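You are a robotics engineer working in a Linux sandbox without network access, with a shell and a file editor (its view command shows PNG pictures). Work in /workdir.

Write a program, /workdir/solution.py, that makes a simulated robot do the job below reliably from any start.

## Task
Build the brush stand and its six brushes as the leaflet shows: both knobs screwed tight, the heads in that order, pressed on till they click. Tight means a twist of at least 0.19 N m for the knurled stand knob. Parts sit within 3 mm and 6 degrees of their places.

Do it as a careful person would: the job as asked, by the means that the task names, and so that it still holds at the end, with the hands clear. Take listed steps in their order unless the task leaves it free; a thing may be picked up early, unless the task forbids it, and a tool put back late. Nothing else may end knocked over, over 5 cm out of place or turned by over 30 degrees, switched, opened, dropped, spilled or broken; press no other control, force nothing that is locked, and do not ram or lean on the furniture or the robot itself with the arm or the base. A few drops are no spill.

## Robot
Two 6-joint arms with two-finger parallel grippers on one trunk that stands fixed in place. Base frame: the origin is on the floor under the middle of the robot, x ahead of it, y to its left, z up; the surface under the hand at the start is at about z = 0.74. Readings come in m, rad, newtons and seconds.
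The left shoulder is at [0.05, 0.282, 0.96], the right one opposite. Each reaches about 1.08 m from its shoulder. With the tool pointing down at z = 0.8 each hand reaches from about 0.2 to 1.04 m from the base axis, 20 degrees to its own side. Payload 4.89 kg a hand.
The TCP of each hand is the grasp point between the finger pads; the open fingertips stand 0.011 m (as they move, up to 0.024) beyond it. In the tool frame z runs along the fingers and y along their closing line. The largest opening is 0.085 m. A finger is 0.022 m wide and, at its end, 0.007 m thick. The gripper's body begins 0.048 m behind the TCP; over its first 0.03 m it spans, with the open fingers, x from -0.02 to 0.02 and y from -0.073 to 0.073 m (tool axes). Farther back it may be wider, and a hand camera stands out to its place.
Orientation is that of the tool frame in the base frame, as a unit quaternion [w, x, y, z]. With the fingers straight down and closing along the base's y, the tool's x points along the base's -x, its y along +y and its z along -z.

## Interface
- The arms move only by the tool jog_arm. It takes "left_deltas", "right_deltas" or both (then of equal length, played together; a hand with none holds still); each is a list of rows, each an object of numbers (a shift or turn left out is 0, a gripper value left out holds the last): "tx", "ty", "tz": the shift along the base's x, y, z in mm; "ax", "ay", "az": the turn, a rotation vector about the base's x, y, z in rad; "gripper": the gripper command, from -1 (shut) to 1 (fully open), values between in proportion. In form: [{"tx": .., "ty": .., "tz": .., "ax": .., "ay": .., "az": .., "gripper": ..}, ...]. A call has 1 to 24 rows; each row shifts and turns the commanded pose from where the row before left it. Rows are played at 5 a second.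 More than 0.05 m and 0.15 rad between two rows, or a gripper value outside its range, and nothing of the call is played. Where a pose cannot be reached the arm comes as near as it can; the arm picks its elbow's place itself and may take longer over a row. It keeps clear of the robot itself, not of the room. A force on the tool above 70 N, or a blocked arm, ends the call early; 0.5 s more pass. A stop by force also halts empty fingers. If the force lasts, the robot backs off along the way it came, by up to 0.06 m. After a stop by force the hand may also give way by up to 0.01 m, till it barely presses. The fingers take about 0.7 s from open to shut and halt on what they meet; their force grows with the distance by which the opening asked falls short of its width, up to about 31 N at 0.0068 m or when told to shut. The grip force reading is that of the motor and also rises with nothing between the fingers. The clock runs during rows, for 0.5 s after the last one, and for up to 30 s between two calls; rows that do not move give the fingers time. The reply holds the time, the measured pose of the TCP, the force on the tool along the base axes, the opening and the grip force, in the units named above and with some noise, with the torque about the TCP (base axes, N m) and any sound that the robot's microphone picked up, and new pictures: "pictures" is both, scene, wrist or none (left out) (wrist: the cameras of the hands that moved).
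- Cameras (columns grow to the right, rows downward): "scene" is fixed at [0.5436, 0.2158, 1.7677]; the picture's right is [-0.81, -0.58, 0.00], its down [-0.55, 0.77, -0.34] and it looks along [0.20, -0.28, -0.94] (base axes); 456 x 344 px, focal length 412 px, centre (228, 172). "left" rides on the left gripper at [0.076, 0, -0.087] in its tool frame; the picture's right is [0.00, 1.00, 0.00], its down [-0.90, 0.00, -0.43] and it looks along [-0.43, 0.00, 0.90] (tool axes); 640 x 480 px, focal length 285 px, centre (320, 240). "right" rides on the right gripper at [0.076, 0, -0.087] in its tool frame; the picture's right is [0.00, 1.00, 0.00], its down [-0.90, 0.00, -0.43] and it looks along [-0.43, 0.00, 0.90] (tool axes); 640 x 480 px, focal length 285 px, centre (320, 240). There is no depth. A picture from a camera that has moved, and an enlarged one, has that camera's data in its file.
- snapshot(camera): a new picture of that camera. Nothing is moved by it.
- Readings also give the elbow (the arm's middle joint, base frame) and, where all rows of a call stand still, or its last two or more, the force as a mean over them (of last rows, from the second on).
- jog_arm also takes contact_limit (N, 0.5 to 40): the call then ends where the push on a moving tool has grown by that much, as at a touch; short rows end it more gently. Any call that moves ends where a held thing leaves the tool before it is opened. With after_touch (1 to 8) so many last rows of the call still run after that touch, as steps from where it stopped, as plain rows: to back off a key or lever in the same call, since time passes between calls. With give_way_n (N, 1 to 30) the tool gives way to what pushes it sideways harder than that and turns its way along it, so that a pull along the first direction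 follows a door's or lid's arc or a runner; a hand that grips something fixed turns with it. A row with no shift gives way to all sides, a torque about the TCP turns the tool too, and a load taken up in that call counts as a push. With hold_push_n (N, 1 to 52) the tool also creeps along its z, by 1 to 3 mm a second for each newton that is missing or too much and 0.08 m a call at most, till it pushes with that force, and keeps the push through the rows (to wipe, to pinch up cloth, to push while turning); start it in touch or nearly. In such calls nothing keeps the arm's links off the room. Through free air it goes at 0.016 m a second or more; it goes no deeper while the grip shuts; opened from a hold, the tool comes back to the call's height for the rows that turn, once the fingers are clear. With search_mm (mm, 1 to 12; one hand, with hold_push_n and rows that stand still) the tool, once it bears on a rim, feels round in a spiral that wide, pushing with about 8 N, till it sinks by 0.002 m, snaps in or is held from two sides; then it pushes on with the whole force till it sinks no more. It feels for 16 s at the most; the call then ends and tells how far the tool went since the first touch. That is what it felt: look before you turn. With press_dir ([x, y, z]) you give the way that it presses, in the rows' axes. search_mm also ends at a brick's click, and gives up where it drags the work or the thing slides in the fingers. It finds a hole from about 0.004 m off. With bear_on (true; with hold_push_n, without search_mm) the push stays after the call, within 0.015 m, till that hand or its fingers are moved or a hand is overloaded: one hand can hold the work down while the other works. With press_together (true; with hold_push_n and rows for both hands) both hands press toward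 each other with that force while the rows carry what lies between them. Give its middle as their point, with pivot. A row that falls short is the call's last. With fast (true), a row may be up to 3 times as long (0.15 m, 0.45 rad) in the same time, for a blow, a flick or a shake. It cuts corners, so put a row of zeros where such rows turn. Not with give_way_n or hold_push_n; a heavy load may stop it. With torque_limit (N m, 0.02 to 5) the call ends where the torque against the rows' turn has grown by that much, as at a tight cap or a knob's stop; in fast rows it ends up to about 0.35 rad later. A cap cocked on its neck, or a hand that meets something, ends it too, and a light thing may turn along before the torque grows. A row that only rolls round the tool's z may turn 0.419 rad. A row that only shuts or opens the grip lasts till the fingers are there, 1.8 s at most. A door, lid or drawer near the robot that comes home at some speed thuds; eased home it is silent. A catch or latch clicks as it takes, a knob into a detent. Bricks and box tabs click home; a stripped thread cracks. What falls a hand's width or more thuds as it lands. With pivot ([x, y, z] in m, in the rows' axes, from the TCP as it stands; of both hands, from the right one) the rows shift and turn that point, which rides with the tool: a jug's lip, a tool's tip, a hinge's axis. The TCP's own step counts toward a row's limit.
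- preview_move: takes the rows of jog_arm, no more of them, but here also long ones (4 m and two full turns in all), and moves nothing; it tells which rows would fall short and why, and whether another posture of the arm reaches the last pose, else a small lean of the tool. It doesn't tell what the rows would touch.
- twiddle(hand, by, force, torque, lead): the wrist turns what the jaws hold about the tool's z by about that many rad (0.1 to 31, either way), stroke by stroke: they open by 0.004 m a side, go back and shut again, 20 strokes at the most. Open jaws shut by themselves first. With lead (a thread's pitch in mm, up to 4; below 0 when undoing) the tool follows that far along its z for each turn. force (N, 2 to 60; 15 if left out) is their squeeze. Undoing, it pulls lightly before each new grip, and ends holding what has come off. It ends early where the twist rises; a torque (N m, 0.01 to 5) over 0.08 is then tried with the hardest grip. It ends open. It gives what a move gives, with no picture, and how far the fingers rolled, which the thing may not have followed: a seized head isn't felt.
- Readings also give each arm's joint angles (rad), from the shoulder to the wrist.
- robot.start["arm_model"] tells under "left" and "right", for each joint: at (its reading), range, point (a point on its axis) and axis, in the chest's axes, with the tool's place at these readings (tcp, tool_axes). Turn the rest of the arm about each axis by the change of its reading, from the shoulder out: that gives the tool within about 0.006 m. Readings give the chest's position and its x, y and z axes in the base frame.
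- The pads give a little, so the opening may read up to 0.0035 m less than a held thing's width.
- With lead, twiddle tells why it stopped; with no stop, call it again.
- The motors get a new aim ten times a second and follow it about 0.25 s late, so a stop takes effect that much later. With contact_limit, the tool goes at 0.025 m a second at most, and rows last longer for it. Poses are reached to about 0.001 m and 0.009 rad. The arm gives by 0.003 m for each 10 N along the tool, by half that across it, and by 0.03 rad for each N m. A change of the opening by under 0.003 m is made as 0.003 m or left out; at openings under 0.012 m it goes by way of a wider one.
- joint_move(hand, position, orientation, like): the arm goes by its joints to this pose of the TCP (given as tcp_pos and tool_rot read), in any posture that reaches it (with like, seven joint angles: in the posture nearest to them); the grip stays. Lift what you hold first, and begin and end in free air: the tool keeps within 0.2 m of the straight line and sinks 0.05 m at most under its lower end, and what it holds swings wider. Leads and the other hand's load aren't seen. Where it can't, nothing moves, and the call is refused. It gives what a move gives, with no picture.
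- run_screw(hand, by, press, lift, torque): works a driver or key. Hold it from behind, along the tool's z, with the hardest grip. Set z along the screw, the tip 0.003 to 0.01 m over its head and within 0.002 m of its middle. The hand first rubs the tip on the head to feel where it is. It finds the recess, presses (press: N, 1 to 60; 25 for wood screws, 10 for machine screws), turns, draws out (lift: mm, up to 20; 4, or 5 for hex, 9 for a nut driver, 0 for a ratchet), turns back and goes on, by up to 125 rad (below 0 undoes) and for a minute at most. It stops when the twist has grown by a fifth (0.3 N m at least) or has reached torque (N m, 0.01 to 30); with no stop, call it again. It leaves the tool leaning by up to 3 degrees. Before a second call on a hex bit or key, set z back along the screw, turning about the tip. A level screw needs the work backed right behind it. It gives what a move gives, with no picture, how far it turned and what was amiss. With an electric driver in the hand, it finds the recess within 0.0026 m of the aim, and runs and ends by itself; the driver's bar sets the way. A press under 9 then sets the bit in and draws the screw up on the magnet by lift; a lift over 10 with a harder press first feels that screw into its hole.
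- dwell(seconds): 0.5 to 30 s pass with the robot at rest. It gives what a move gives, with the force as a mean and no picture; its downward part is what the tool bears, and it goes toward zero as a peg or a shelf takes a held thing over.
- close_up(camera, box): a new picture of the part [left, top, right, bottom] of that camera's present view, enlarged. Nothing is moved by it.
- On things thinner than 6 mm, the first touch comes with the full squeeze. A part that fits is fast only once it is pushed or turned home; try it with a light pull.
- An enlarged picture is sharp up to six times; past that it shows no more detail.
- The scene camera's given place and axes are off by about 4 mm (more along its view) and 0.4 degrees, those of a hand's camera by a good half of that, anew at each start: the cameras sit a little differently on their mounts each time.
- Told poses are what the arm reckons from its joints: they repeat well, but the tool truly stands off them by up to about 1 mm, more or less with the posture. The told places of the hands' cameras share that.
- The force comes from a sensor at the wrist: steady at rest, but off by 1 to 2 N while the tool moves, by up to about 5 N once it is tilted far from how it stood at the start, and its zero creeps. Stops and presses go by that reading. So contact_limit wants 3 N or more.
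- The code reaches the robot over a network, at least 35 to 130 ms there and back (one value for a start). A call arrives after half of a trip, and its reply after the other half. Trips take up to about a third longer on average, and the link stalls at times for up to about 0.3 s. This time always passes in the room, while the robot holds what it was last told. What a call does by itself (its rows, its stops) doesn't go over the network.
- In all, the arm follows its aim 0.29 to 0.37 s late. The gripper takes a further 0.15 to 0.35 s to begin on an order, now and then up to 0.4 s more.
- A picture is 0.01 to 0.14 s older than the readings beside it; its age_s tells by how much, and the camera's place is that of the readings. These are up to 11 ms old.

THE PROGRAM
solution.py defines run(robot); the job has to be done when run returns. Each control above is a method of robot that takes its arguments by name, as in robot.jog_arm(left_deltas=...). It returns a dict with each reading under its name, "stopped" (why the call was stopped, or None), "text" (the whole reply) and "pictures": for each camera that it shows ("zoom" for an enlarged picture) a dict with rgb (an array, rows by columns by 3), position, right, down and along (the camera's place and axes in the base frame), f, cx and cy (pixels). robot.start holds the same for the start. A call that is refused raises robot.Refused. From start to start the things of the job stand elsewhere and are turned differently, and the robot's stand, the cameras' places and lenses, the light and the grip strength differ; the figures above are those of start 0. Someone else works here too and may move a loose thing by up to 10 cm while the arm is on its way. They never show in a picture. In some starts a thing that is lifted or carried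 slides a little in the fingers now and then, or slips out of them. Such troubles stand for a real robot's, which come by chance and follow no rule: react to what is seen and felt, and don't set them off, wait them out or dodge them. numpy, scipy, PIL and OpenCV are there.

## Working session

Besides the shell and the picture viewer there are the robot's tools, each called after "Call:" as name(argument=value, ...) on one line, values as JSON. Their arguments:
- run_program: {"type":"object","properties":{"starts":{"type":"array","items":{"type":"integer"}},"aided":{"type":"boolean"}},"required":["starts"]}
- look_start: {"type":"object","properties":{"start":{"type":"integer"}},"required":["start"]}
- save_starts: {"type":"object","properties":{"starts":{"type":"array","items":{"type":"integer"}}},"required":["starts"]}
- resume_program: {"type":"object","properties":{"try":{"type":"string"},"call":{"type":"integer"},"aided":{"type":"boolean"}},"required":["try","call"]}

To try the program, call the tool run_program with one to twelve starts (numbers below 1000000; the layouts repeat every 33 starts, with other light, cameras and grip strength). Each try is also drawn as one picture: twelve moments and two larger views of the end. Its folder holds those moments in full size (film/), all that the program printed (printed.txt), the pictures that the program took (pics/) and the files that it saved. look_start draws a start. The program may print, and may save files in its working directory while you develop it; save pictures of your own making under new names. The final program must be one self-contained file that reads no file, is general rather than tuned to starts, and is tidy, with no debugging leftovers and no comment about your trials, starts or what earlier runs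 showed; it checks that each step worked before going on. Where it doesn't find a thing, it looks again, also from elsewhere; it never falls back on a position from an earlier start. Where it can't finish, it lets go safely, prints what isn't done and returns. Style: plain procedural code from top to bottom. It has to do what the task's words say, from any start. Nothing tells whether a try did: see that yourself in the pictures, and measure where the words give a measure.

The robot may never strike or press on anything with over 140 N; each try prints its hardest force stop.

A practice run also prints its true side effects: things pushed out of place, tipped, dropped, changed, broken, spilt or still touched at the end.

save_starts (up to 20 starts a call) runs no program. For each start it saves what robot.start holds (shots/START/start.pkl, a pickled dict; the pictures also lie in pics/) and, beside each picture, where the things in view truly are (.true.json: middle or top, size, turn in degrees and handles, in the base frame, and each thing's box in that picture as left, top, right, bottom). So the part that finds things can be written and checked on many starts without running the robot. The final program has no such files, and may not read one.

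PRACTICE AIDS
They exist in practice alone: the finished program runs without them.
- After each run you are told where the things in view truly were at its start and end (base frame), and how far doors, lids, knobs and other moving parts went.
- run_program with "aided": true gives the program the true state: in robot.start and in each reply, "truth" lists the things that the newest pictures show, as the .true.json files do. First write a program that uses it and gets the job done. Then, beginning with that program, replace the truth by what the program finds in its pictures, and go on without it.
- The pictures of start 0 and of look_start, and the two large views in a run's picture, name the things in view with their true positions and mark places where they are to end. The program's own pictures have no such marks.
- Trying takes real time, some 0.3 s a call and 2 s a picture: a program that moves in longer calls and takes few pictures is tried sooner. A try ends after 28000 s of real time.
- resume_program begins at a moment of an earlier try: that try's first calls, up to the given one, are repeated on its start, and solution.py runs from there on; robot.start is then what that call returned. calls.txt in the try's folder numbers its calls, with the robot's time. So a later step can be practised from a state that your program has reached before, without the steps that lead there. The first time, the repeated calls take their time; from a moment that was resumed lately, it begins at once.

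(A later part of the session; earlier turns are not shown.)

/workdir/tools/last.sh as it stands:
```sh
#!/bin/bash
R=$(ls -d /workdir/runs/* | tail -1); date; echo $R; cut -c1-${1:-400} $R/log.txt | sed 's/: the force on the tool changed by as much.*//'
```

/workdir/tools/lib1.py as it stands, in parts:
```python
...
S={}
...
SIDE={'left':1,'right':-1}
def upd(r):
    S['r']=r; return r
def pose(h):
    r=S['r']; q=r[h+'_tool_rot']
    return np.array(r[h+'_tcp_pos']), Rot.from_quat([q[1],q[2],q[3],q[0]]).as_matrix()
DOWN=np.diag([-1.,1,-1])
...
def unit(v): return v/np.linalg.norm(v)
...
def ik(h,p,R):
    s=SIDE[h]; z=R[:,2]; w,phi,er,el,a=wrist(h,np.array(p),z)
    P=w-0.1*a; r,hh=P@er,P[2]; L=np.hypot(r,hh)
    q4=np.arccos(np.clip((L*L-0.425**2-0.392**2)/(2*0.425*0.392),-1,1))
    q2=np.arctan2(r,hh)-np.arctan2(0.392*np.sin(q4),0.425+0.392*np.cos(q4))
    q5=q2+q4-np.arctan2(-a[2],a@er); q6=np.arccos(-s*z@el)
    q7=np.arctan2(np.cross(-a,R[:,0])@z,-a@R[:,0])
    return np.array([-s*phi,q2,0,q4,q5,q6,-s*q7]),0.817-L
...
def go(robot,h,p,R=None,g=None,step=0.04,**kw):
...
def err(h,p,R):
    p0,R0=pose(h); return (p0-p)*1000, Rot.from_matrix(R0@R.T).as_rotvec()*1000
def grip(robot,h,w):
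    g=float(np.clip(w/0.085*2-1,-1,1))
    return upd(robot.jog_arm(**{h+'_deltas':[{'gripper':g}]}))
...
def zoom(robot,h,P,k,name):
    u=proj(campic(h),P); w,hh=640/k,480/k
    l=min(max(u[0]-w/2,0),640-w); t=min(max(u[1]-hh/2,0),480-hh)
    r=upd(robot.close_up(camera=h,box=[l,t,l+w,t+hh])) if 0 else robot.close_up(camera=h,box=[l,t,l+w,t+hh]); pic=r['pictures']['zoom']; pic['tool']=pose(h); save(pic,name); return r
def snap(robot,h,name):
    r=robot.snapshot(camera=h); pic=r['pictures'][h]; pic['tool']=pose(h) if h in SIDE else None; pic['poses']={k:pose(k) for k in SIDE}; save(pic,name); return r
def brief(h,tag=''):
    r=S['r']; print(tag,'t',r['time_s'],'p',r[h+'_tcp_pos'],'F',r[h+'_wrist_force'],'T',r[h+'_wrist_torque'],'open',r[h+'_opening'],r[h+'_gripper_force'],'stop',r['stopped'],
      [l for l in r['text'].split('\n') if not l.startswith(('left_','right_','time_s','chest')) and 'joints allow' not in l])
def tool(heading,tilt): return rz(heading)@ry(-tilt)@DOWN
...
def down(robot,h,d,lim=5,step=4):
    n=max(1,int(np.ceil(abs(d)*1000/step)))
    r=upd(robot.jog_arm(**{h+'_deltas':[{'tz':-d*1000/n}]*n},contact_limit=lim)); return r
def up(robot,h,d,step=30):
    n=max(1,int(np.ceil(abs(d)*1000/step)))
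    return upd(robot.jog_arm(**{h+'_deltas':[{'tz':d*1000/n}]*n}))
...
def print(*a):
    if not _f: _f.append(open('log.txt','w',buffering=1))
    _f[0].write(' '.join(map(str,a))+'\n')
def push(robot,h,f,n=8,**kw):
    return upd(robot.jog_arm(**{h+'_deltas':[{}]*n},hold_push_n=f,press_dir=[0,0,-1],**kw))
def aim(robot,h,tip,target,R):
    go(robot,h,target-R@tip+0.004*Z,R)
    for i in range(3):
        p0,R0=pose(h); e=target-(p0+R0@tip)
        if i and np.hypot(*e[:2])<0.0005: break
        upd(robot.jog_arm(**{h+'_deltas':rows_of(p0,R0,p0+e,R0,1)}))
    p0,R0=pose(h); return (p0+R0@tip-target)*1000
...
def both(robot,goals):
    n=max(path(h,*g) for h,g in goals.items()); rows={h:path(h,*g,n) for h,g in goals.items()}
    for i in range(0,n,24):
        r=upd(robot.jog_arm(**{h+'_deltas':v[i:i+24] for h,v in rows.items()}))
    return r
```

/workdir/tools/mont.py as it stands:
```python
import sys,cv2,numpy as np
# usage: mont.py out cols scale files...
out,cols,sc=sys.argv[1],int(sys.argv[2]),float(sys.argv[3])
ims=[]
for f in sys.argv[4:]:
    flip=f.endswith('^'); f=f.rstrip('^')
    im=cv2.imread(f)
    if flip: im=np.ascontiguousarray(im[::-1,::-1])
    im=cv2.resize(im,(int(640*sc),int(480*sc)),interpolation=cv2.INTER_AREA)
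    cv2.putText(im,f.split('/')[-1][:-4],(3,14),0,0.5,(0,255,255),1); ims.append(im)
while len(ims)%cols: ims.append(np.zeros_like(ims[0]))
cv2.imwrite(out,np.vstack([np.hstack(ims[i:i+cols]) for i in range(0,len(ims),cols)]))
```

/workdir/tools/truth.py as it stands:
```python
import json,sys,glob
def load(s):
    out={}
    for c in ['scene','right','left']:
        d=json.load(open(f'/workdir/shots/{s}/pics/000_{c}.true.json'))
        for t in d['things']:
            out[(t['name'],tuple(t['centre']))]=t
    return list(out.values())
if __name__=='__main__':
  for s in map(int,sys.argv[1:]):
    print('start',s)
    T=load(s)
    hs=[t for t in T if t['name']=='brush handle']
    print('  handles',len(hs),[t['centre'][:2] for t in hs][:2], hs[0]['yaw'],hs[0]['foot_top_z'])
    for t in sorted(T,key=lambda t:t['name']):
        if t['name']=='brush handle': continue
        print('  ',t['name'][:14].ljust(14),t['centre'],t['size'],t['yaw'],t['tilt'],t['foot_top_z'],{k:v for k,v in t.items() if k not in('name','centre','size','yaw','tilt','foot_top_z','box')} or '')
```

View /workdir/v/m.png

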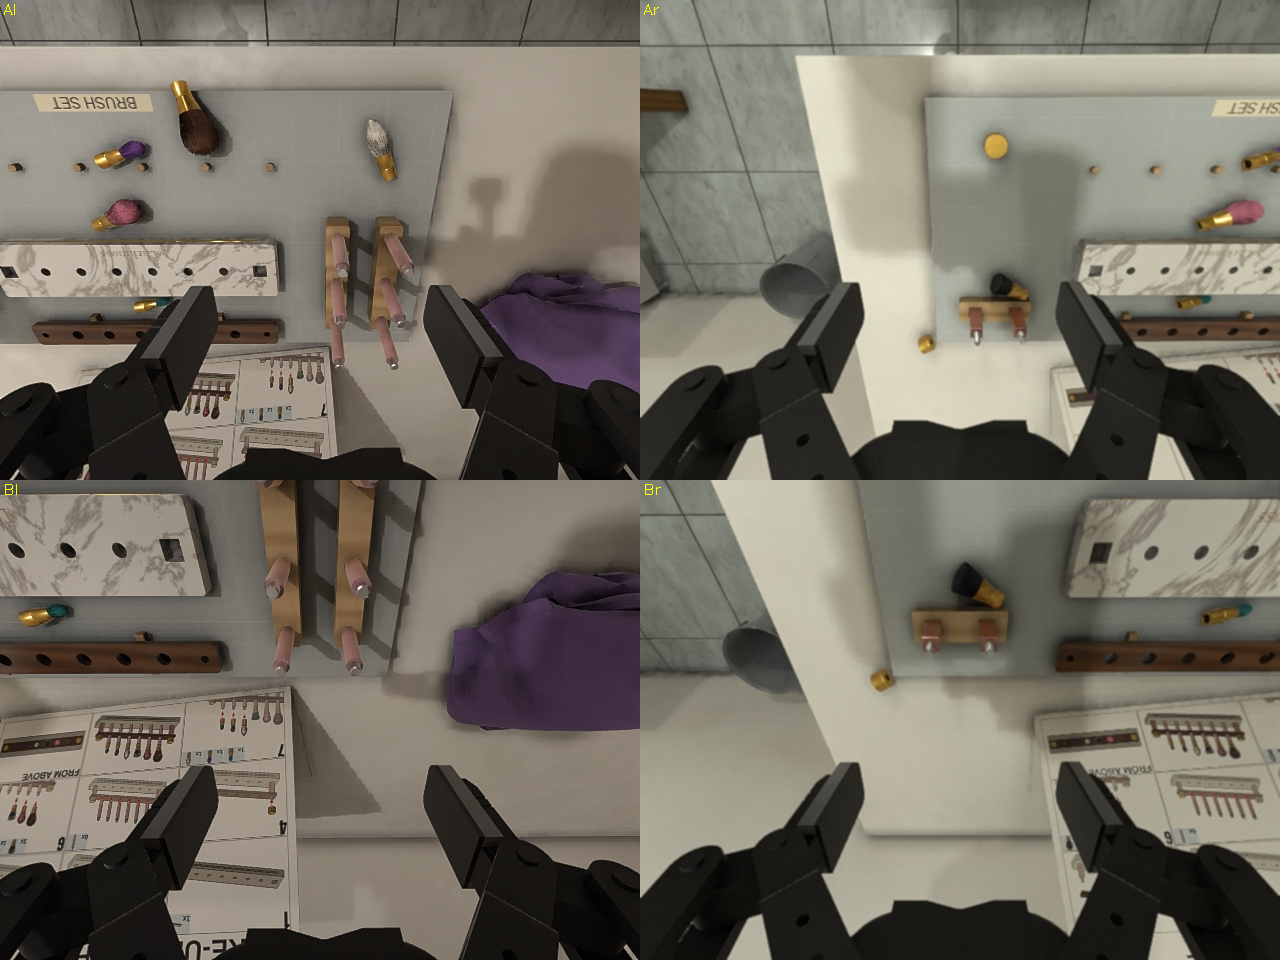

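```bash
cd /workdir; sed -n 90,100p runs/015_start0/calls.txt | cut -c1-200; python3 tools/truth.py 0; python3 tools/mont.py v/m.png 3 0.66 runs/006_start20/{powd,blus,buff,high,blen,conc}.png
```

```text
90 130.2 s jog_arm
91 130.4 s close_up
92 135.0 s jog_arm
93 137.3 s jog_arm
94 139.0 s jog_arm
95 140.3 s jog_arm
96 140.4 s snapshot
start 0
  handles 6 [[0.766, 0.31], [0.766, 0.25]] -90.0 [0.758, 0.863]
   blending brush [0.639, -0.184, 0.766] [0.016, 0.016, 0.053] 72.0 90 [0.758, 0.774] 
   blusher brush  [0.734, 0.145, 0.77] [0.03, 0.03, 0.063] 151.0 82 [0.751, 0.789] 
   brush rail     [0.921, 0.0, 0.772] [0.34, 0.036, 0.008] -90.0 0 [0.768, 0.776] 
   buffing brush  [0.642, -0.073, 0.77] [0.03, 0.03, 0.051] 103.0 82 [0.751, 0.788] 
   highlighter br [0.635, 0.06, 0.769] [0.023, 0.023, 0.067] 14.0 85 [0.755, 0.783] 
   knurled stand  [0.749, -0.308, 0.767] [0.026, 0.026, 0.018] 102.0 0 [0.758, 0.776] 
   knurled stand  [0.97, -0.335, 0.749] [0.026, 0.026, 0.018] 121.0 0 [0.74, 0.758] 
   powder brush h [0.713, 0.287, 0.773] [0.036, 0.036, 0.07] -80.0 79 [0.748, 0.797] 
   square stand p [0.886, -0.252, 0.794] [0.016, 0.016, 0.073] -90.0 0 [0.758, 0.831] 
   square stand p [0.886, -0.308, 0.794] [0.016, 0.016, 0.073] -90.0 0 [0.758, 0.831] 
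```

View /workdir/v/m.png

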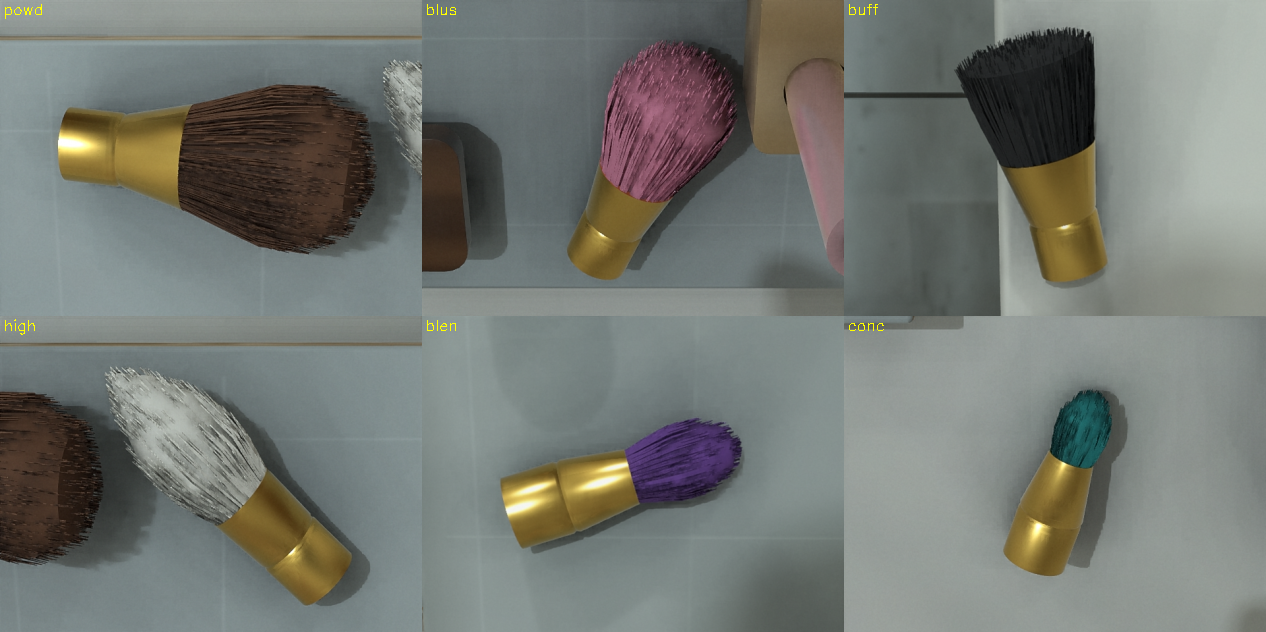

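```bash
cd /workdir; cat > /tmp/t.py <<'E'
def tr(robot,key,cam):
    r=robot.snapshot(camera=cam)
    return [t for t in r.get('truth',[]) if key in t['name']],r['pictures'][cam]
def onplane(pic,u,v,z):
    d=pic['along']+pic['right']*(u-pic['cx'])/pic['f']+pic['down']*(v-pic['cy'])/pic['f']
    return pic['position']+d*(z-pic['position'][2])/d[2]
def headpose(robot,h,key,c0):
    go(robot,h,[c0[0]+0.03,c0[1],0.93],DOWN)
    r=zoom(robot,h,np.array(c0),4,key); pic=r['pictures']['zoom']
    t=[t for t in r['truth'] if key in t['name']][0]; c=np.array(t['centre'])
    hsv=cv2.cvtColor(pic['rgb'],cv2.COLOR_RGB2HSV); m=(hsv[...,0]>16)&(hsv[...,0]<30)&(hsv[...,1]>150)
    n,lab,st,ce=cv2.connectedComponentsWithStats(m.astype(np.uint8)); k=1+np.argmax(st[1:,4])
    g=onplane(pic,*ce[k],0.768); d=c-g; d[2]=0; d=unit(d); tl=np.radians(t['tilt'])
    a=d*np.sin(tl)+Z*np.cos(tl); O=c-a*t['size'][2]/2
    print(key,t,'axis',a,'O',O); return O,a
def run(robot):
    upd(robot.start)
    for h,key,c0,yt in (('left','powder',(0.713,0.287,0.773),0.11),('right','blending',(0.639,-0.184,0.766),-0.11)):
        up(robot,h,0.1)
        O,a=headpose(robot,h,key,c0)
        n=unit(Z-a*a[2]); lean=np.radians(20)
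        z=-n*np.cos(lean)-a*np.sin(lean); x=-a*np.cos(lean)+n*np.sin(lean); R=np.column_stack([x,np.cross(z,x),z])
        tipc=O+a*0.006; low=tipc[2]-0.011*abs(x[2])-0.758-0.001; tipc=tipc+z*low/abs(z[2])
        p=tipc-0.0245*z
        print('ik',ik(h,p,R))
        go(robot,h,p-0.08*z,R,g=0.036/0.085*2-1); go(robot,h,p-0.01*z,R); go(robot,h,p,R); brief(h,'at')
        zoom(robot,h,O,4,key+'_pre')
        grip(robot,h,0); brief(h,'grip'); p,Rm=pose(h); tip=Rm.T@(O-p); tip[1]=0; print('tip',tip*1000)
        zoom(robot,h,O,4,key+'_grip')
        go(robot,h,p+0.14*Z,R); brief(h,'lift')
        Rt=tool(0,70); t=np.array([0.816,yt,0.873])
        go(robot,h,t-Rt@tip+[-0.05,0,0.05],Rt)
        print(aim(robot,h,tip,t+0.005*Z,Rt))
        o='left' if h=='right' else 'right'; Ro=tool(-SIDE[o]*90,40); cam=t+np.array([0,SIDE[o]*0.25,0.09])
        go(robot,o,cam-Ro@[0.076,0,-0.087],Ro,g=1)
        def st(tag):
            brief(h,tag); p,Rm=pose(h); print('   ',(p+Rm@tip-t)*1000)
            zoom(robot,h,t,5,key+'_'+tag); r=zoom(robot,o,t,6,key+'_o'+tag)
            print('   ',[(q['centre'],q['tilt']) for q in r['truth'] if key in q['name']])
        st('over')
        down(robot,h,0.02,step=2); st('in')
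        push(robot,h,12); st('p12')
        push(robot,h,25); st('p25')
        grip(robot,h,0.03); p,Rm=pose(h); go(robot,h,p-0.08*Rm[:,2]+0.02*Z); st('off')
        go(robot,o,[0.65,SIDE[o]*0.3,1.0],DOWN); go(robot,h,[0.65,SIDE[h]*0.3,1.0],DOWN)
E
cat tools/lib1.py /tmp/t.py > solution.py
```

```text
(no output)
```

Call:
resume_program(try="015_start0", call=96, aided=true)

```text
start 0: the program ran to its end; ended at 229 s after 66 calls; force stops 0; side effects: none; picture: runs/017_start0/film.png
truly, at the start (base frame, m): brush rail middle [0.921, 0.0, 0.772], turned -90.0 degrees; square stand post middle [0.886, -0.252, 0.794], turned -90.0 degrees; square stand post middle [0.886, -0.308, 0.794], turned -90.0 degrees; brush handle middle [0.766, 0.31, 0.81], turned -90.0 degrees; brush handle middle [0.766, 0.25, 0.81], turned -90.0 degrees; brush handle middle [0.826, 0.31, 0.81], turned -90.0 degrees; brush handle middle [0.826, 0.25, 0.81], turned -90.0 degrees; brush handle middle [0.886, 0.31, 0.81], turned -90.0 degrees; brush handle middle [0.886, 0.25, 0.81], turned -90.0 degrees; knurled stand knob middle [0.749, -0.308, 0.767], turned 102.0 degrees; knurled stand knob middle [0.97, -0.335, 0.749], turned 121.0 degrees; powder brush head middle [0.713, 0.287, 0.773], turned -80.0 degrees; blusher brush head middle [0.734, 0.145, 0.77], turned 151.0 degrees; buffing brush head middle [0.642, -0.073, 0.77], turned 103.0 degrees; highlighter brush head middle [0.635, 0.06, 0.769], turned 14.0 degrees; blending brush head middle [0.639, -0.184, 0.766], turned 72.0 degrees
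truly, at the end (base frame, m): brush rail middle [0.816, 0.0, 0.827], turned -90.0 degrees; square stand post middle [0.816, -0.155, 0.804], turned -90.0 degrees; brush handle middle [0.766, 0.31, 0.81], turned -90.0 degrees; brush handle middle [0.816, 0.11, 0.82], turned -78.0 degrees; brush handle middle [0.826, 0.31, 0.81], turned -90.0 degrees; brush handle middle [0.816, -0.11, 0.82], turned -123.0 degrees; brush handle middle [0.886, 0.31, 0.81], turned -90.0 degrees; brush handle middle [0.886, 0.25, 0.81], turned -90.0 degrees; knurled stand knob middle [0.809, -0.303, 0.767], turned 98.0 degrees; knurled stand knob middle [0.97, -0.335, 0.749], turned 121.0 degrees; powder brush head middle [0.816, 0.11, 0.898], turned 177.0 degrees; blusher brush head middle [0.736, 0.149, 0.77], turned 88.0 degrees; buffing brush head middle [0.646, -0.072, 0.769], turned 40.0 degrees; highlighter brush head middle [0.636, 0.057, 0.769], turned -57.0 degrees; blending brush head middle [0.816, -0.11, 0.889], turned -178.0 degrees; concealer brush head middle [0.654, 0.226, 0.765], turned -10.0 degrees
```

```bash
cd /workdir; tools/last.sh 420
```

```text
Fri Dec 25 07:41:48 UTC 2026
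/workdir/runs/017_start0
powder {'name': 'powder brush head', 'centre': [0.709, 0.286, 0.772], 'size': [0.036, 0.036, 0.07], 'yaw': -135.0, 'tilt': 78, 'foot_top_z': [0.743, 0.802]} axis [-0.1583  0.9653  0.2079] O [0.7145 0.2522 0.7647]
ik (array([-0.0121,  0.668 ,  0.    ,  1.6673,  2.3563,  1.4328,  1.7226]), np.float64(0.26729926353296796))
at t 151.1 p [0.7134, 0.2606, 0.7839] F [-0.4, 0.3, 0.5] T [-0.05, -0.05, 0.04] open 0.0358 0.1 stop None []
grip t 152.5 p [0.7135, 0.2606, 0.7839] F [-0.5, 0.3, 0.3] T [-0.07, -0.07, 0.05] open 0.0182 31.1 stop None []
tip [ 5.6778  0.     20.1698]
lift t 154.2 p [0.7131, 0.2607, 0.9242] F [-0.4, 0.3, -0.5] T [-0.06, -0.07, -0.01] open 0.0182 30.2 stop None []
[-0.112   0.5467  0.0336]
over t 168.4 p [0.7989, 0.1105, 0.8903] F [1.2, -1.8, 2.1] T [0.16, 0.31, 0.24] open 0.0182 30.9 stop None []
    [-0.112   0.4467  5.0336]
    [([0.817, 0.111, 0.915], 2)]
in t 170.7 p [0.7992, 0.1104, 0.8832] F [1.7, -1.0, 2.6] T [0.11, 0.41, 0.15] open 0.0179 31.2 stop stopped in row 6 (left hand)
    [ 0.2221  0.3605 -2.0191]
    [([0.818, 0.111, 0.908], 4)]
p12 t 173.3 p [0.7992, 0.1102, 0.8785] F [2.0, -1.5, 9.8] T [0.15, 0.22, 0.21] open 0.0179 30.8 stop None []
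    [ 0.2899  0.1605 -6.624 ]
    [([0.817, 0.11, 0.903], 4)]
p25 t 175.9 p [0.799, 0.1099, 0.864] F [1.5, -1.1, 18.3] T [0.09, 0.1, 0.1] open 0.0157 30.7 stop None ['heard: snap']
    [  0.1965  -0.1253 -20.9724]
    [([0.815, 0.11, 0.898], 0)]
off t 179.2 p [0.7241, 0.1106, 0.9003] F [2.2, -0.7, 2.1] T [0.1, 0.37, 0.09] open 0.0304 0.1 stop None []
    [-74.898    0.5604  15.0531]
    [([0.816, 0.11, 0.898], 0)]
blending {'name': 'blending brush head', 'centre': [0.639, -0.182, 0.766], 'size': [0.016, 0.016, 0.053], 'yaw': 74.0, 'tilt': 90, 'foot_top_z': [0.756, 0.776]} axis [ 0.9267 -0.3759  0.    ] O [ 0.6144 -0.172   0.766 ]
ik (array([0.119 , 0.6745, 0.    , 1.5825, 1.9485, 1.4047, 0.4785]), np.float64(0.24219507046380118))
at t 194.4 p [0.627, -0.177, 0.7858] F [-1.2, 0.1, -0.5] T [0.01, -0.17, -0.01] open 0.0358 0.1 stop None []
grip t 196.0 p [0.627, -0.1769, 0.7856] F [-1.0, 0.6, -0.3] T [-0.06, -0.15, 0.01] open 0.0157 30.6 stop None []
tip [ 5.9728  0.     23.016 ]
lift t 197.7 p [0.627, -0.1769, 0.9256] F [-0.6, 0.5, -1.3] T [-0.04, -0.05, 0.02] open 0.0157 30.6 stop None []
[0.3965 0.1503 0.4328]
over t 210.0 p [0.7966, -0.11, 0.8921] F [-0.1, -2.0, -1.0] T [0.11, -0.09, 0.3] open 0.0157 31.3 stop None []
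    [0.1965 0.1503 5.6328]
    [([0.815, -0.11, 0.906], 1)]
in t 212.4 p [0.7967, -0.1098, 0.8823] F [-0.2, -2.5, -0.9] T [0.13, -0.07, 0.37] open 0.0157 30.3 stop stopped in row 7 (right hand)
    [ 0.2965  0.3503 -4.1672]
    [([0.815, -0.11, 0.896], 1)]
p12 t 215.0 p [0.7962, -0.1096, 0.8787] F [0.3, -2.8, 12.0] T [0.14, -0.27, 0.41] open 0.0157 30.9 stop None []
    [ 0.0254  0.5332 -7.4281]
    [([0.814, -0.11, 0.893], 1)]
p25 t 217.6 p [0.7959, -0.1096, 0.8717] F [-0.5, -2.4, 22.7] T [0.13, -0.51, 0.37] open 0.0157 30.5 stop None ['heard: snap']
    [ -0.1083   0.5599 -14.1731]
    [([0.814, -0.11, 0.889], 1)]
off t 221.4 p [0.7204, -0.1111, 0.9032] F [0.4, -1.9, -1.5] T [0.1, -0.13, 0.27] open 0.0294 0.1 stop None []
    [-76.0033  -1.0222  16.7325]
    [([0.816, -0.11, 0.889], 0)]
```

```bash
cd /workdir/runs/017_start0; python3 ../../tools/mont.py ../../v/m.png 4 0.55 powder_pre.png powder_grip.png powder_over.png^ powder_oover.png^ powder_in.png^ powder_oin.png^ powder_p25.png^ powder_op25.png^ blending_pre.png blending_over.png^ blending_oover.png^ blending_op25.png^
```

```text
(no output)
```

View /workdir/v/m.png

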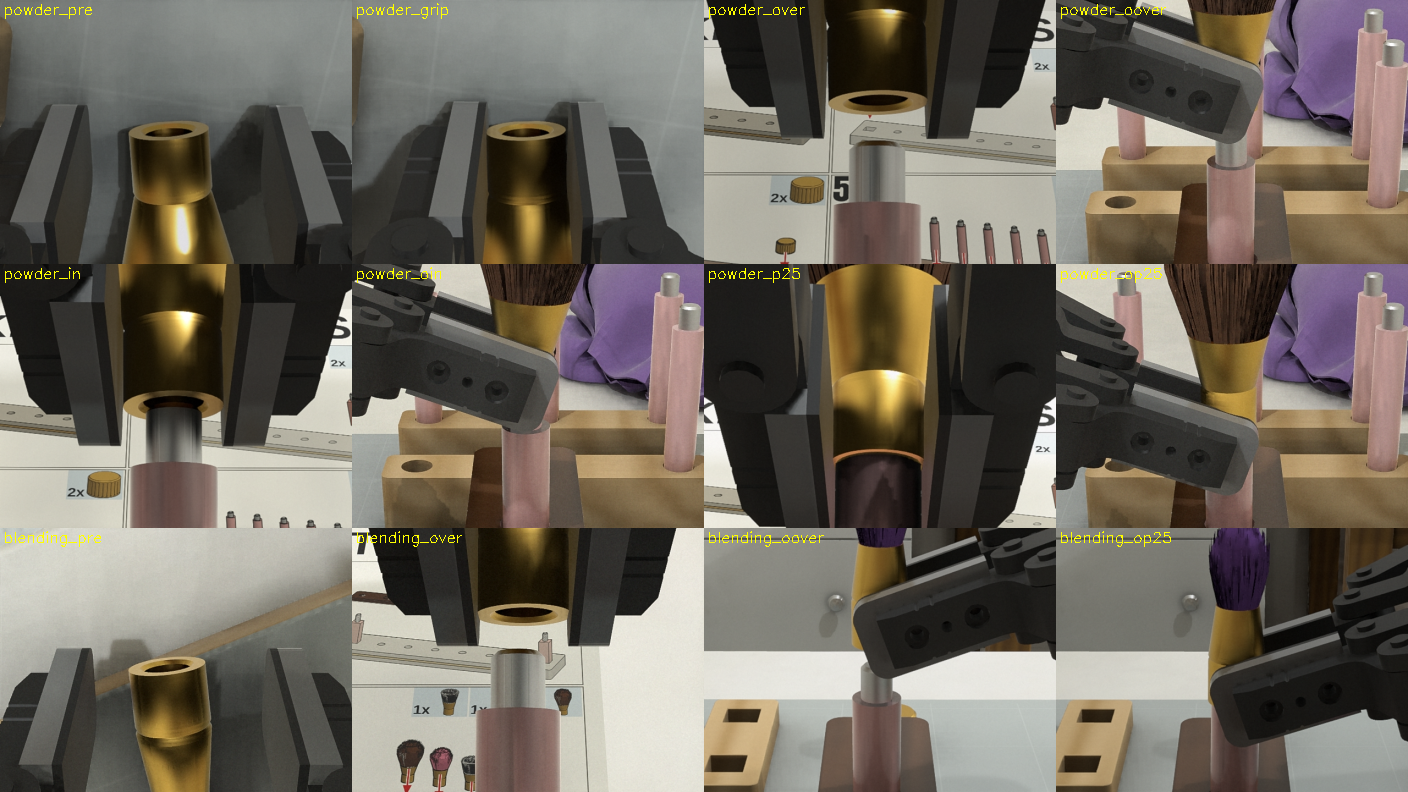

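```bash
cd /workdir
cat > /tmp/t.py <<'E'
def near(r,key,P):
    c=[t for t in r.get('truth',[]) if key in t['name']]
    return min(c,key=lambda t:np.linalg.norm(np.array(t['centre'])-P)) if c else None
def look(robot,h,key,cen,k,name,at=None):
    p,R=pose(h); P=p+R@cen; r=zoom(robot,h,P if at is None else at,k,name); t=near(r,key,P)
    d=None if t is None else np.round((np.array(t['centre'])-P)*1000)
    print('  ',name,'slip',d,t and t['tilt'],'open',S['r'][h+'_opening'],S['r'][h+'_gripper_force']); return d
def sounds(): return [l for l in S['r']['text'].split('\n') if not l.startswith(('left_','right_','time_s','chest')) and 'joints allow' not in l]
def insert(robot,h,tip,t,R,depth,name,off,step=2,f=12):
    e=aim(robot,h,tip,t+0.004*Z+off,R)
    zoom(robot,h,t,5,name+'_over')
    def d(): p,Rm=pose(h); return np.round((p+Rm@tip-t)*1000,1)
    a=d(); down(robot,h,depth+0.008,step=step); b=d(); push(robot,h,f,n=5); c=d()
    print('  ',name,'aim',a,'down',b,'push',c,sounds())
    if c[2]>-depth*1000+1:
        t0=S['r']['time_s']; push(robot,h,f,n=5,search_mm=5); print('     search',d(),round(S['r']['time_s']-t0,1),S['r']['stopped'],sounds())
def release(robot,h,w):
    grip(robot,h,w); p,R=pose(h); go(robot,h,p-0.04*R[:,2]+0.06*Z)
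def run(robot):
    upd(robot.start); seed=int(os.getcwd().split('start')[-1]) if 'start' in os.getcwd() else 0; rng=np.random.default_rng(seed)
    y0=[t for t in robot.start['truth'] if 'rail' in t['name']][0]['centre'][1]
    def off(m):
        a=rng.uniform(0,6.28); return m*np.array([np.cos(a),np.sin(a),0])
    both(robot,{'left':([0.7,0.35,1.0],DOWN),'right':([0.7,y0-0.28,1.0],DOWN)})
    h='right'; R=tool(0,45)
    for i,(ys,yt) in enumerate(((-0.252,0.155),(-0.308,-0.155))):
        F=np.array([0.886,y0+ys,0.758]); p=F+0.042*Z-0.010*R[:,2]
        go(robot,h,p-0.07*R[:,2]+0.02*Z,R,g=-0.2); zoom(robot,h,F+0.04*Z,3,f'post{i}_pre'); go(robot,h,p,R); grip(robot,h,0)
        p,Rm=pose(h); tip=Rm.T@(F-p); tip[1]=0; cen=tip+Rm.T@(0.0365*Z)
        up(robot,h,0.1); look(robot,h,'post',cen,3,f'post{i}_a')
        t=np.array([0.816,y0+yt,0.778]); go(robot,h,t-R@tip+0.07*Z,R); go(robot,h,t-R@tip+0.012*Z,R)
        look(robot,h,'post',cen,3,f'post{i}_b')
        insert(robot,h,tip,t,R,0.010,f'post{i}',off(0.0015+0.001*i)); release(robot,h,0.032)
    R=tool(90,40); F=np.array([0.921,y0,0.768]); p=F+0.011*Z-0.014*R[:,2]
    go(robot,h,p+0.13*Z,R,g=0.3); snap(robot,h,'rail_pre'); go(robot,h,p,R); grip(robot,h,0)
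    p,Rm=pose(h); tip=Rm.T@(F-p); tip[1]=0; cen=tip+Rm.T@(0.004*Z)
    up(robot,h,0.09); look(robot,h,'rail',cen,1,'rail_a')
    t=np.array([0.816,y0,0.841]); go(robot,h,t-R@tip+0.012*Z,R); look(robot,h,'rail',cen,1,'rail_b'); snap(robot,'left','rail_l')
    insert(robot,h,tip,t,R,0.018,'rail',off(0.0012),f=8); print('   yaw',err(h,p,R)[1]); release(robot,h,0.055)
    go(robot,h,[0.7,y0-0.33,1.0],DOWN)
    h='left'
    for i,(x,y) in enumerate([(x,y) for x in (0.766,0.826,0.886) for y in (0.25,0.31)]):
        R=tool(0,45); F=np.array([x,y0+y,0.758]); p=F+0.088*Z-0.010*R[:,2]
        go(robot,h,p-0.06*R[:,2]+0.05*Z,R,g=-0.3); zoom(robot,h,F+0.07*Z,3,f'h{i}_pre'); go(robot,h,p,R); grip(robot,h,0)
        p,Rm=pose(h); tip=Rm.T@(F-p); tip[1]=0; cen=tip+Rm.T@(0.0525*Z)
        up(robot,h,0.12); look(robot,h,'handle',cen,2,f'h{i}_a')
        R=tool(-30 if i<3 else 0,45)
        t=np.array([0.816,y0-0.11+0.044*i,0.831]); go(robot,h,t-R@tip+0.045*Z,R); go(robot,h,t-R@tip+0.012*Z,R)
        look(robot,h,'handle',cen,2,f'h{i}_b')
        insert(robot,h,tip,t,R,0.063,f'h{i}',off(0.0005*i),step=4,f=10); release(robot,h,0.03)
    go(robot,h,[0.7,y0+0.2,1.0],DOWN); r=robot.snapshot(camera='left')
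    print([(t['name'][-6:],t['centre'],t['tilt']) for t in r['truth'] if 'head' not in t['name']])
E
cat tools/lib1.py /tmp/t.py > solution.py
```

```text
(no output)
```

Call:
run_program(starts=[2,3,4,6,8,10,11,12], aided=true)

```text
start 2: the program ran to its end; ended at 214 s after 159 calls; force stops 0; side effects: none; picture: runs/018_start2/film.png
truly, at the start (base frame, m): brush rail middle [0.921, 0.1, 0.772], turned -90.0 degrees; square stand post middle [0.886, -0.152, 0.794], turned -90.0 degrees; square stand post middle [0.886, -0.208, 0.794], turned -90.0 degrees; brush handle middle [0.766, 0.41, 0.81], turned -90.0 degrees; brush handle middle [0.766, 0.35, 0.81], turned -90.0 degrees; brush handle middle [0.826, 0.41, 0.81], turned -90.0 degrees; brush handle middle [0.826, 0.35, 0.81], turned -90.0 degrees; brush handle middle [0.886, 0.41, 0.81], turned -90.0 degrees; brush handle middle [0.886, 0.35, 0.81], turned -90.0 degrees; knurled stand knob middle [0.764, -0.166, 0.767], turned -46.0 degrees; knurled stand knob middle [0.738, 0.057, 0.767], turned 150.0 degrees; powder brush head middle [0.688, -0.227, 0.773], turned -99.0 degrees; blusher brush head middle [0.983, 0.442, 0.752], turned -1.0 degrees; buffing brush head middle [0.788, -0.314, 0.752], turned 146.0 degrees; highlighter brush head middle [0.752, 0.124, 0.769], turned -35.0 degrees; blending brush head middle [0.689, -0.112, 0.766], turned 35.0 degrees
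truly, at the end (base frame, m): brush rail middle [0.921, 0.1, 0.772], turned -90.0 degrees; square stand post middle [0.816, 0.255, 0.804], turned -90.0 degrees; square stand post middle [0.816, -0.055, 0.804], turned -90.0 degrees; brush handle middle [0.816, 0.034, 0.82], turned -120.0 degrees; brush handle middle [0.816, -0.01, 0.82], turned -120.0 degrees; brush handle middle [0.816, 0.122, 0.82], turned -90.0 degrees; brush handle middle [0.816, 0.078, 0.82], turned -120.0 degrees; brush handle middle [0.816, 0.21, 0.82], turned -89.0 degrees; brush handle middle [0.816, 0.166, 0.82], turned -90.0 degrees; knurled stand knob middle [0.764, -0.166, 0.767], turned -46.0 degrees; knurled stand knob middle [0.738, 0.057, 0.767], turned 150.0 degrees; powder brush head middle [0.687, -0.223, 0.772], turned -112.0 degrees; blusher brush head middle [0.983, 0.442, 0.752], turned -1.0 degrees; buffing brush head middle [0.788, -0.314, 0.752], turned 146.0 degrees; highlighter brush head middle [0.752, 0.124, 0.769], turned -35.0 degrees; blending brush head middle [0.689, -0.112, 0.766], turned 35.0 degrees

start 3: the program ran to its end; ended at 214 s after 154 calls; force stops 0; side effects: none; picture: runs/018_start3/film.png
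truly, at the start (base frame, m): brush rail middle [0.921, 0.0, 0.772], turned -90.0 degrees; square stand post middle [0.886, -0.252, 0.794], turned -90.0 degrees; square stand post middle [0.886, -0.308, 0.794], turned -90.0 degrees; brush handle middle [0.766, 0.31, 0.81], turned -90.0 degrees; brush handle middle [0.766, 0.25, 0.81], turned -90.0 degrees; brush handle middle [0.826, 0.31, 0.81], turned -90.0 degrees; brush handle middle [0.826, 0.25, 0.81], turned -90.0 degrees; brush handle middle [0.886, 0.31, 0.81], turned -90.0 degrees; brush handle middle [0.886, 0.25, 0.81], turned -90.0 degrees; knurled stand knob middle [0.706, -0.327, 0.767], turned -176.0 degrees; knurled stand knob middle [0.868, -0.205, 0.767], turned 21.0 degrees; powder brush head middle [0.692, -0.002, 0.772], turned -109.0 degrees; blusher brush head middle [0.726, 0.189, 0.77], turned 155.0 degrees; buffing brush head middle [0.775, -0.223, 0.769], turned -25.0 degrees; highlighter brush head middle [0.663, 0.283, 0.769], turned -9.0 degrees; blending brush head middle [0.93, -0.342, 0.766], turned -30.0 degrees
truly, at the end (base frame, m): brush rail middle [0.815, 0.001, 0.827], turned -90.0 degrees; square stand post middle [0.816, 0.155, 0.804], turned -90.0 degrees; square stand post middle [0.816, -0.155, 0.804], turned -90.0 degrees; brush handle middle [0.816, -0.066, 0.82], turned -121.0 degrees; brush handle middle [0.816, -0.11, 0.82], turned -120.0 degrees; brush handle middle [0.816, 0.022, 0.82], turned -89.0 degrees; brush handle middle [0.816, -0.022, 0.82], turned -120.0 degrees; brush handle middle [0.816, 0.11, 0.821], turned -89.0 degrees; brush handle middle [0.816, 0.066, 0.821], turned -90.0 degrees; knurled stand knob middle [0.706, -0.327, 0.767], turned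 -176.0 degrees; knurled stand knob middle [0.868, -0.205, 0.767], turned 21.0 degrees; powder brush head middle [0.692, -0.002, 0.772], turned -109.0 degrees; blusher brush head middle [0.726, 0.189, 0.77], turned 155.0 degrees; buffing brush head middle [0.775, -0.223, 0.769], turned -25.0 degrees; highlighter brush head middle [0.663, 0.283, 0.769], turned -9.0 degrees; blending brush head middle [0.93, -0.342, 0.766], turned -30.0 degrees

start 4: the program ran to its end; ended at 277 s after 159 calls; force stops 0; side effects: none; picture: runs/018_start4/film.png
truly, at the start (base frame, m): brush rail middle [0.921, -0.05, 0.772], turned -90.0 degrees; square stand post middle [0.886, -0.302, 0.794], turned -90.0 degrees; square stand post middle [0.886, -0.358, 0.794], turned -90.0 degrees; brush handle middle [0.766, 0.26, 0.81], turned -90.0 degrees; brush handle middle [0.766, 0.2, 0.81], turned -90.0 degrees; brush handle middle [0.826, 0.26, 0.81], turned -90.0 degrees; brush handle middle [0.826, 0.2, 0.81], turned -90.0 degrees; brush handle middle [0.886, 0.26, 0.81], turned -90.0 degrees; brush handle middle [0.886, 0.2, 0.81], turned -90.0 degrees; knurled stand knob middle [0.743, -0.199, 0.767], turned 119.0 degrees; knurled stand knob middle [0.825, -0.383, 0.767], turned 45.0 degrees; powder brush head middle [0.667, -0.306, 0.773], turned 128.0 degrees; blusher brush head middle [0.599, -0.078, 0.763], turned -155.0 degrees; buffing brush head middle [0.857, -0.486, 0.751], turned -158.0 degrees; highlighter brush head middle [0.632, 0.157, 0.769], turned 172.0 degrees; blending brush head middle [0.767, -0.385, 0.766], turned -177.0 degrees
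truly, at the end (base frame, m): brush rail middle [0.816, -0.049, 0.827], turned -90.0 degrees; square stand post middle [0.816, 0.105, 0.804], turned -90.0 degrees; square stand post middle [0.816, -0.205, 0.804], turned -90.0 degrees; brush handle middle [0.816, -0.116, 0.82], turned -124.0 degrees; brush handle middle [0.816, -0.16, 0.82], turned -124.0 degrees; brush handle middle [0.816, -0.028, 0.82], turned -87.0 degrees; brush handle middle [0.816, -0.072, 0.82], turned -110.0 degrees; brush handle middle [0.816, 0.06, 0.821], turned -90.0 degrees; brush handle middle [0.816, 0.016, 0.82], turned -90.0 degrees; knurled stand knob middle [0.743, -0.199, 0.767], turned 119.0 degrees; knurled stand knob middle [0.825, -0.383, 0.767], turned 45.0 degrees; powder brush head middle [0.664, -0.308, 0.772], turned 168.0 degrees; blusher brush head middle [0.582, -0.086, 0.751], turned -113.0 degrees; buffing brush head middle [0.857, -0.486, 0.751], turned -158.0 degrees; highlighter brush head middle [0.632, 0.157, 0.769], turned 172.0 degrees; blending brush head middle [0.767, -0.385, 0.766], turned -177.0 degrees

start 6: the program ran to its end; ended at 216 s after 159 calls; force stops 0; side effects: none; picture: runs/018_start6/film.png
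truly, at the start (base frame, m): brush rail middle [0.921, -0.1, 0.772], turned -90.0 degrees; square stand post middle [0.886, -0.352, 0.794], turned -90.0 degrees; square stand post middle [0.886, -0.408, 0.794], turned -90.0 degrees; brush handle middle [0.766, 0.21, 0.81], turned -90.0 degrees; brush handle middle [0.766, 0.15, 0.81], turned -90.0 degrees; brush handle middle [0.826, 0.21, 0.81], turned -90.0 degrees; brush handle middle [0.826, 0.15, 0.81], turned -90.0 degrees; brush handle middle [0.886, 0.21, 0.81], turned -90.0 degrees; brush handle middle [0.886, 0.15, 0.81], turned -90.0 degrees; knurled stand knob middle [0.643, -0.195, 0.767], turned 103.0 degrees; knurled stand knob middle [0.737, -0.26, 0.767], turned 62.0 degrees; powder brush head middle [0.719, 0.071, 0.772], turned 89.0 degrees; blusher brush head middle [0.707, 0.196, 0.77], turned 11.0 degrees; buffing brush head middle [0.602, -0.125, 0.761], turned 144.0 degrees; highlighter brush head middle [0.65, 0.069, 0.769], turned -108.0 degrees; blending brush head middle [0.749, -0.114, 0.766], turned -35.0 degrees
truly, at the end (base frame, m): brush rail middle [0.922, -0.1, 0.772], turned -90.0 degrees; square stand post middle [0.816, 0.055, 0.804], turned -90.0 degrees; square stand post middle [0.816, -0.255, 0.804], turned -90.0 degrees; brush handle middle [0.816, -0.166, 0.82], turned -120.0 degrees; brush handle middle [0.816, -0.21, 0.82], turned -120.0 degrees; brush handle middle [0.816, -0.078, 0.82], turned -90.0 degrees; brush handle middle [0.816, -0.122, 0.82], turned -120.0 degrees; brush handle middle [0.816, 0.01, 0.82], turned -90.0 degrees; brush handle middle [0.816, -0.034, 0.82], turned -90.0 degrees; knurled stand knob middle [0.643, -0.195, 0.767], turned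 103.0 degrees; knurled stand knob middle [0.737, -0.26, 0.767], turned 62.0 degrees; powder brush head middle [0.719, 0.071, 0.772], turned 89.0 degrees; blusher brush head middle [0.707, 0.196, 0.77], turned 11.0 degrees; buffing brush head middle [0.602, -0.126, 0.761], turned 149.0 degrees; highlighter brush head middle [0.65, 0.069, 0.769], turned -108.0 degrees; blending brush head middle [0.749, -0.114, 0.766], turned -35.0 degrees

start 8: the program ran to its end; ended at 242 s after 157 calls; force stops 0; side effects: none; picture: runs/018_start8/film.png
truly, at the start (base frame, m): brush rail middle [0.921, 0.0, 0.772], turned -90.0 degrees; square stand post middle [0.886, -0.252, 0.794], turned -90.0 degrees; square stand post middle [0.886, -0.308, 0.794], turned -90.0 degrees; brush handle middle [0.766, 0.31, 0.81], turned -90.0 degrees; brush handle middle [0.766, 0.25, 0.81], turned -90.0 degrees; brush handle middle [0.826, 0.31, 0.81], turned -90.0 degrees; brush handle middle [0.826, 0.25, 0.81], turned -90.0 degrees; brush handle middle [0.886, 0.31, 0.81], turned -90.0 degrees; brush handle middle [0.886, 0.25, 0.81], turned -90.0 degrees; knurled stand knob middle [0.621, -0.061, 0.767], turned -23.0 degrees; knurled stand knob middle [0.901, -0.379, 0.749], turned -164.0 degrees; powder brush head middle [0.715, -0.151, 0.772], turned -42.0 degrees; blusher brush head middle [0.629, 0.24, 0.77], turned -115.0 degrees; buffing brush head middle [0.674, -0.218, 0.769], turned 78.0 degrees; highlighter brush head middle [0.74, -0.275, 0.769], turned -29.0 degrees; blending brush head middle [0.626, 0.099, 0.766], turned 128.0 degrees
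truly, at the end (base frame, m): brush rail middle [0.816, 0.001, 0.827], turned -90.0 degrees; square stand post middle [0.816, 0.155, 0.804], turned -90.0 degrees; square stand post middle [0.816, -0.155, 0.804], turned -90.0 degrees; brush handle middle [0.816, -0.066, 0.821], turned -120.0 degrees; brush handle middle [0.815, -0.108, 0.83], turned -124.0 degrees; brush handle middle [0.816, 0.022, 0.821], turned -90.0 degrees; brush handle middle [0.816, -0.022, 0.821], turned -120.0 degrees; brush handle middle [0.815, 0.111, 0.821], turned -90.0 degrees; brush handle middle [0.816, 0.066, 0.821], turned -89.0 degrees; knurled stand knob middle [0.621, -0.061, 0.767], turned -23.0 degrees; knurled stand knob middle [0.901, -0.379, 0.749], turned -164.0 degrees; powder brush head middle [0.715, -0.151, 0.772], turned -42.0 degrees; blusher brush head middle [0.63, 0.24, 0.77], turned -115.0 degrees; buffing brush head middle [0.674, -0.218, 0.769], turned 78.0 degrees; highlighter brush head middle [0.74, -0.275, 0.769], turned -29.0 degrees; blending brush head middle [0.626, 0.099, 0.766], turned 128.0 degrees

start 10: the program ran to its end; ended at 251 s after 163 calls; force stops 0; side effects: none; picture: runs/018_start10/film.png
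truly, at the start (base frame, m): brush rail middle [0.921, 0.05, 0.772], turned -90.0 degrees; square stand post middle [0.886, -0.202, 0.794], turned -90.0 degrees; square stand post middle [0.886, -0.258, 0.794], turned -90.0 degrees; brush handle middle [0.766, 0.36, 0.81], turned -90.0 degrees; brush handle middle [0.766, 0.3, 0.81], turned -90.0 degrees; brush handle middle [0.826, 0.36, 0.81], turned -90.0 degrees; brush handle middle [0.826, 0.3, 0.81], turned -90.0 degrees; brush handle middle [0.886, 0.36, 0.81], turned -90.0 degrees; brush handle middle [0.886, 0.3, 0.81], turned -90.0 degrees; knurled stand knob middle [0.75, 0.062, 0.767], turned -1.0 degrees; knurled stand knob middle [0.734, -0.158, 0.767], turned -13.0 degrees; powder brush head middle [0.637, 0.295, 0.773], turned -82.0 degrees; blusher brush head middle [0.669, 0.081, 0.77], turned 159.0 degrees; buffing brush head middle [0.641, 0.175, 0.769], turned -18.0 degrees; highlighter brush head middle [0.733, 0.153, 0.769], turned 147.0 degrees; blending brush head middle [0.927, -0.149, 0.766], turned -88.0 degrees
truly, at the end (base frame, m): brush rail middle [0.816, 0.049, 0.827], turned -90.0 degrees; square stand post middle [0.817, 0.205, 0.804], turned -90.0 degrees; square stand post middle [0.816, -0.105, 0.804], turned -90.0 degrees; brush handle middle [0.816, -0.016, 0.82], turned -124.0 degrees; brush handle middle [0.816, -0.06, 0.82], turned -124.0 degrees; brush handle middle [0.817, 0.072, 0.83], turned -79.0 degrees; brush handle middle [0.816, 0.028, 0.82], turned -124.0 degrees; brush handle middle [0.816, 0.16, 0.82], turned -89.0 degrees; brush handle middle [0.816, 0.116, 0.82], turned -90.0 degrees; knurled stand knob middle [0.75, 0.062, 0.767], turned -1.0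 degrees; knurled stand knob middle [0.734, -0.158, 0.767], turned -13.0 degrees; powder brush head middle [0.641, 0.294, 0.772], turned -39.0 degrees; blusher brush head middle [0.669, 0.081, 0.77], turned 159.0 degrees; buffing brush head middle [0.641, 0.175, 0.769], turned -18.0 degrees; highlighter brush head middle [0.733, 0.153, 0.769], turned 147.0 degrees; blending brush head middle [0.927, -0.149, 0.766], turned -88.0 degrees

start 11: the program ran to its end; ended at 223 s after 161 calls; force stops 0; side effects: none; picture: runs/018_start11/film.png
truly, at the start (base frame, m): brush rail middle [0.921, 0.0, 0.772], turned -90.0 degrees; square stand post middle [0.886, -0.252, 0.794], turned -90.0 degrees; square stand post middle [0.886, -0.308, 0.794], turned -90.0 degrees; brush handle middle [0.766, 0.31, 0.81], turned -90.0 degrees; brush handle middle [0.766, 0.25, 0.81], turned -90.0 degrees; brush handle middle [0.826, 0.31, 0.81], turned -90.0 degrees; brush handle middle [0.826, 0.25, 0.81], turned -90.0 degrees; brush handle middle [0.886, 0.31, 0.81], turned -90.0 degrees; brush handle middle [0.886, 0.25, 0.81], turned -90.0 degrees; knurled stand knob middle [0.792, -0.213, 0.767], turned -64.0 degrees; knurled stand knob middle [0.718, -0.028, 0.767], turned -75.0 degrees; powder brush head middle [0.729, -0.259, 0.773], turned 60.0 degrees; blusher brush head middle [0.731, 0.169, 0.77], turned 162.0 degrees; buffing brush head middle [0.681, -0.314, 0.769], turned -22.0 degrees; highlighter brush head middle [0.723, 0.219, 0.769], turned 122.0 degrees; blending brush head middle [0.6, 0.048, 0.748], turned 169.0 degrees
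truly, at the end (base frame, m): brush rail middle [0.817, 0.0, 0.827], turned -90.0 degrees; square stand post middle [0.816, 0.155, 0.804], turned -90.0 degrees; square stand post middle [0.816, -0.155, 0.804], turned -90.0 degrees; brush handle middle [0.816, -0.066, 0.82], turned -122.0 degrees; brush handle middle [0.816, -0.11, 0.82], turned -121.0 degrees; brush handle middle [0.816, 0.022, 0.82], turned -90.0 degrees; brush handle middle [0.816, -0.022, 0.82], turned -121.0 degrees; brush handle middle [0.816, 0.11, 0.82], turned -90.0 degrees; brush handle middle [0.816, 0.066, 0.82], turned -90.0 degrees; knurled stand knob middle [0.792, -0.213, 0.767], turned -64.0 degrees; knurled stand knob middle [0.718, -0.028, 0.767], turned -75.0 degrees; powder brush head middle [0.732, -0.259, 0.772], turned 33.0 degrees; blusher brush head middle [0.731, 0.169, 0.77], turned 162.0 degrees; buffing brush head middle [0.681, -0.314, 0.769], turned -22.0 degrees; highlighter brush head middle [0.723, 0.219, 0.769], turned 122.0 degrees; blending brush head middle [0.6, 0.048, 0.748], turned 169.0 degrees

start 12: the program ran to its end; ended at 230 s after 158 calls; force stops 0; side effects: none; picture: runs/018_start12/film.png
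truly, at the start (base frame, m): brush rail middle [0.921, 0.0, 0.772], turned -90.0 degrees; square stand post middle [0.886, -0.252, 0.794], turned -90.0 degrees; square stand post middle [0.886, -0.308, 0.794], turned -90.0 degrees; brush handle middle [0.766, 0.31, 0.81], turned -90.0 degrees; brush handle middle [0.766, 0.25, 0.81], turned -90.0 degrees; brush handle middle [0.826, 0.31, 0.81], turned -90.0 degrees; brush handle middle [0.826, 0.25, 0.81], turned -90.0 degrees; brush handle middle [0.886, 0.31, 0.81], turned -90.0 degrees; brush handle middle [0.886, 0.25, 0.81], turned -90.0 degrees; knurled stand knob middle [0.74, -0.281, 0.767], turned -168.0 degrees; knurled stand knob middle [0.816, -0.206, 0.767], turned 27.0 degrees; powder brush head middle [0.674, -0.274, 0.773], turned 131.0 degrees; blusher brush head middle [0.724, 0.198, 0.77], turned 48.0 degrees; buffing brush head middle [0.831, -0.437, 0.751], turned 153.0 degrees; highlighter brush head middle [0.661, -0.009, 0.769], turned 28.0 degrees; blending brush head middle [0.663, -0.048, 0.766], turned -10.0 degrees
truly, at the end (base frame, m): brush rail middle [0.816, 0.001, 0.827], turned -90.0 degrees; square stand post middle [0.816, 0.155, 0.804], turned -90.0 degrees; square stand post middle [0.816, -0.155, 0.804], turned -90.0 degrees; brush handle middle [0.816, -0.066, 0.82], turned -122.0 degrees; brush handle middle [0.816, -0.11, 0.82], turned -122.0 degrees; brush handle middle [0.816, 0.022, 0.82], turned -90.0 degrees; brush handle middle [0.816, -0.022, 0.82], turned -122.0 degrees; brush handle middle [0.816, 0.11, 0.82], turned -90.0 degrees; brush handle middle [0.816, 0.066, 0.82], turned -76.0 degrees; knurled stand knob middle [0.74, -0.281, 0.767], turned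 -168.0 degrees; knurled stand knob middle [0.816, -0.206, 0.767], turned 27.0 degrees; powder brush head middle [0.67, -0.277, 0.772], turned -175.0 degrees; blusher brush head middle [0.722, 0.201, 0.77], turned 110.0 degrees; buffing brush head middle [0.831, -0.437, 0.751], turned 153.0 degrees; highlighter brush head middle [0.659, -0.005, 0.769], turned 100.0 degrees; blending brush head middle [0.665, -0.049, 0.766], turned -9.0 degrees
```

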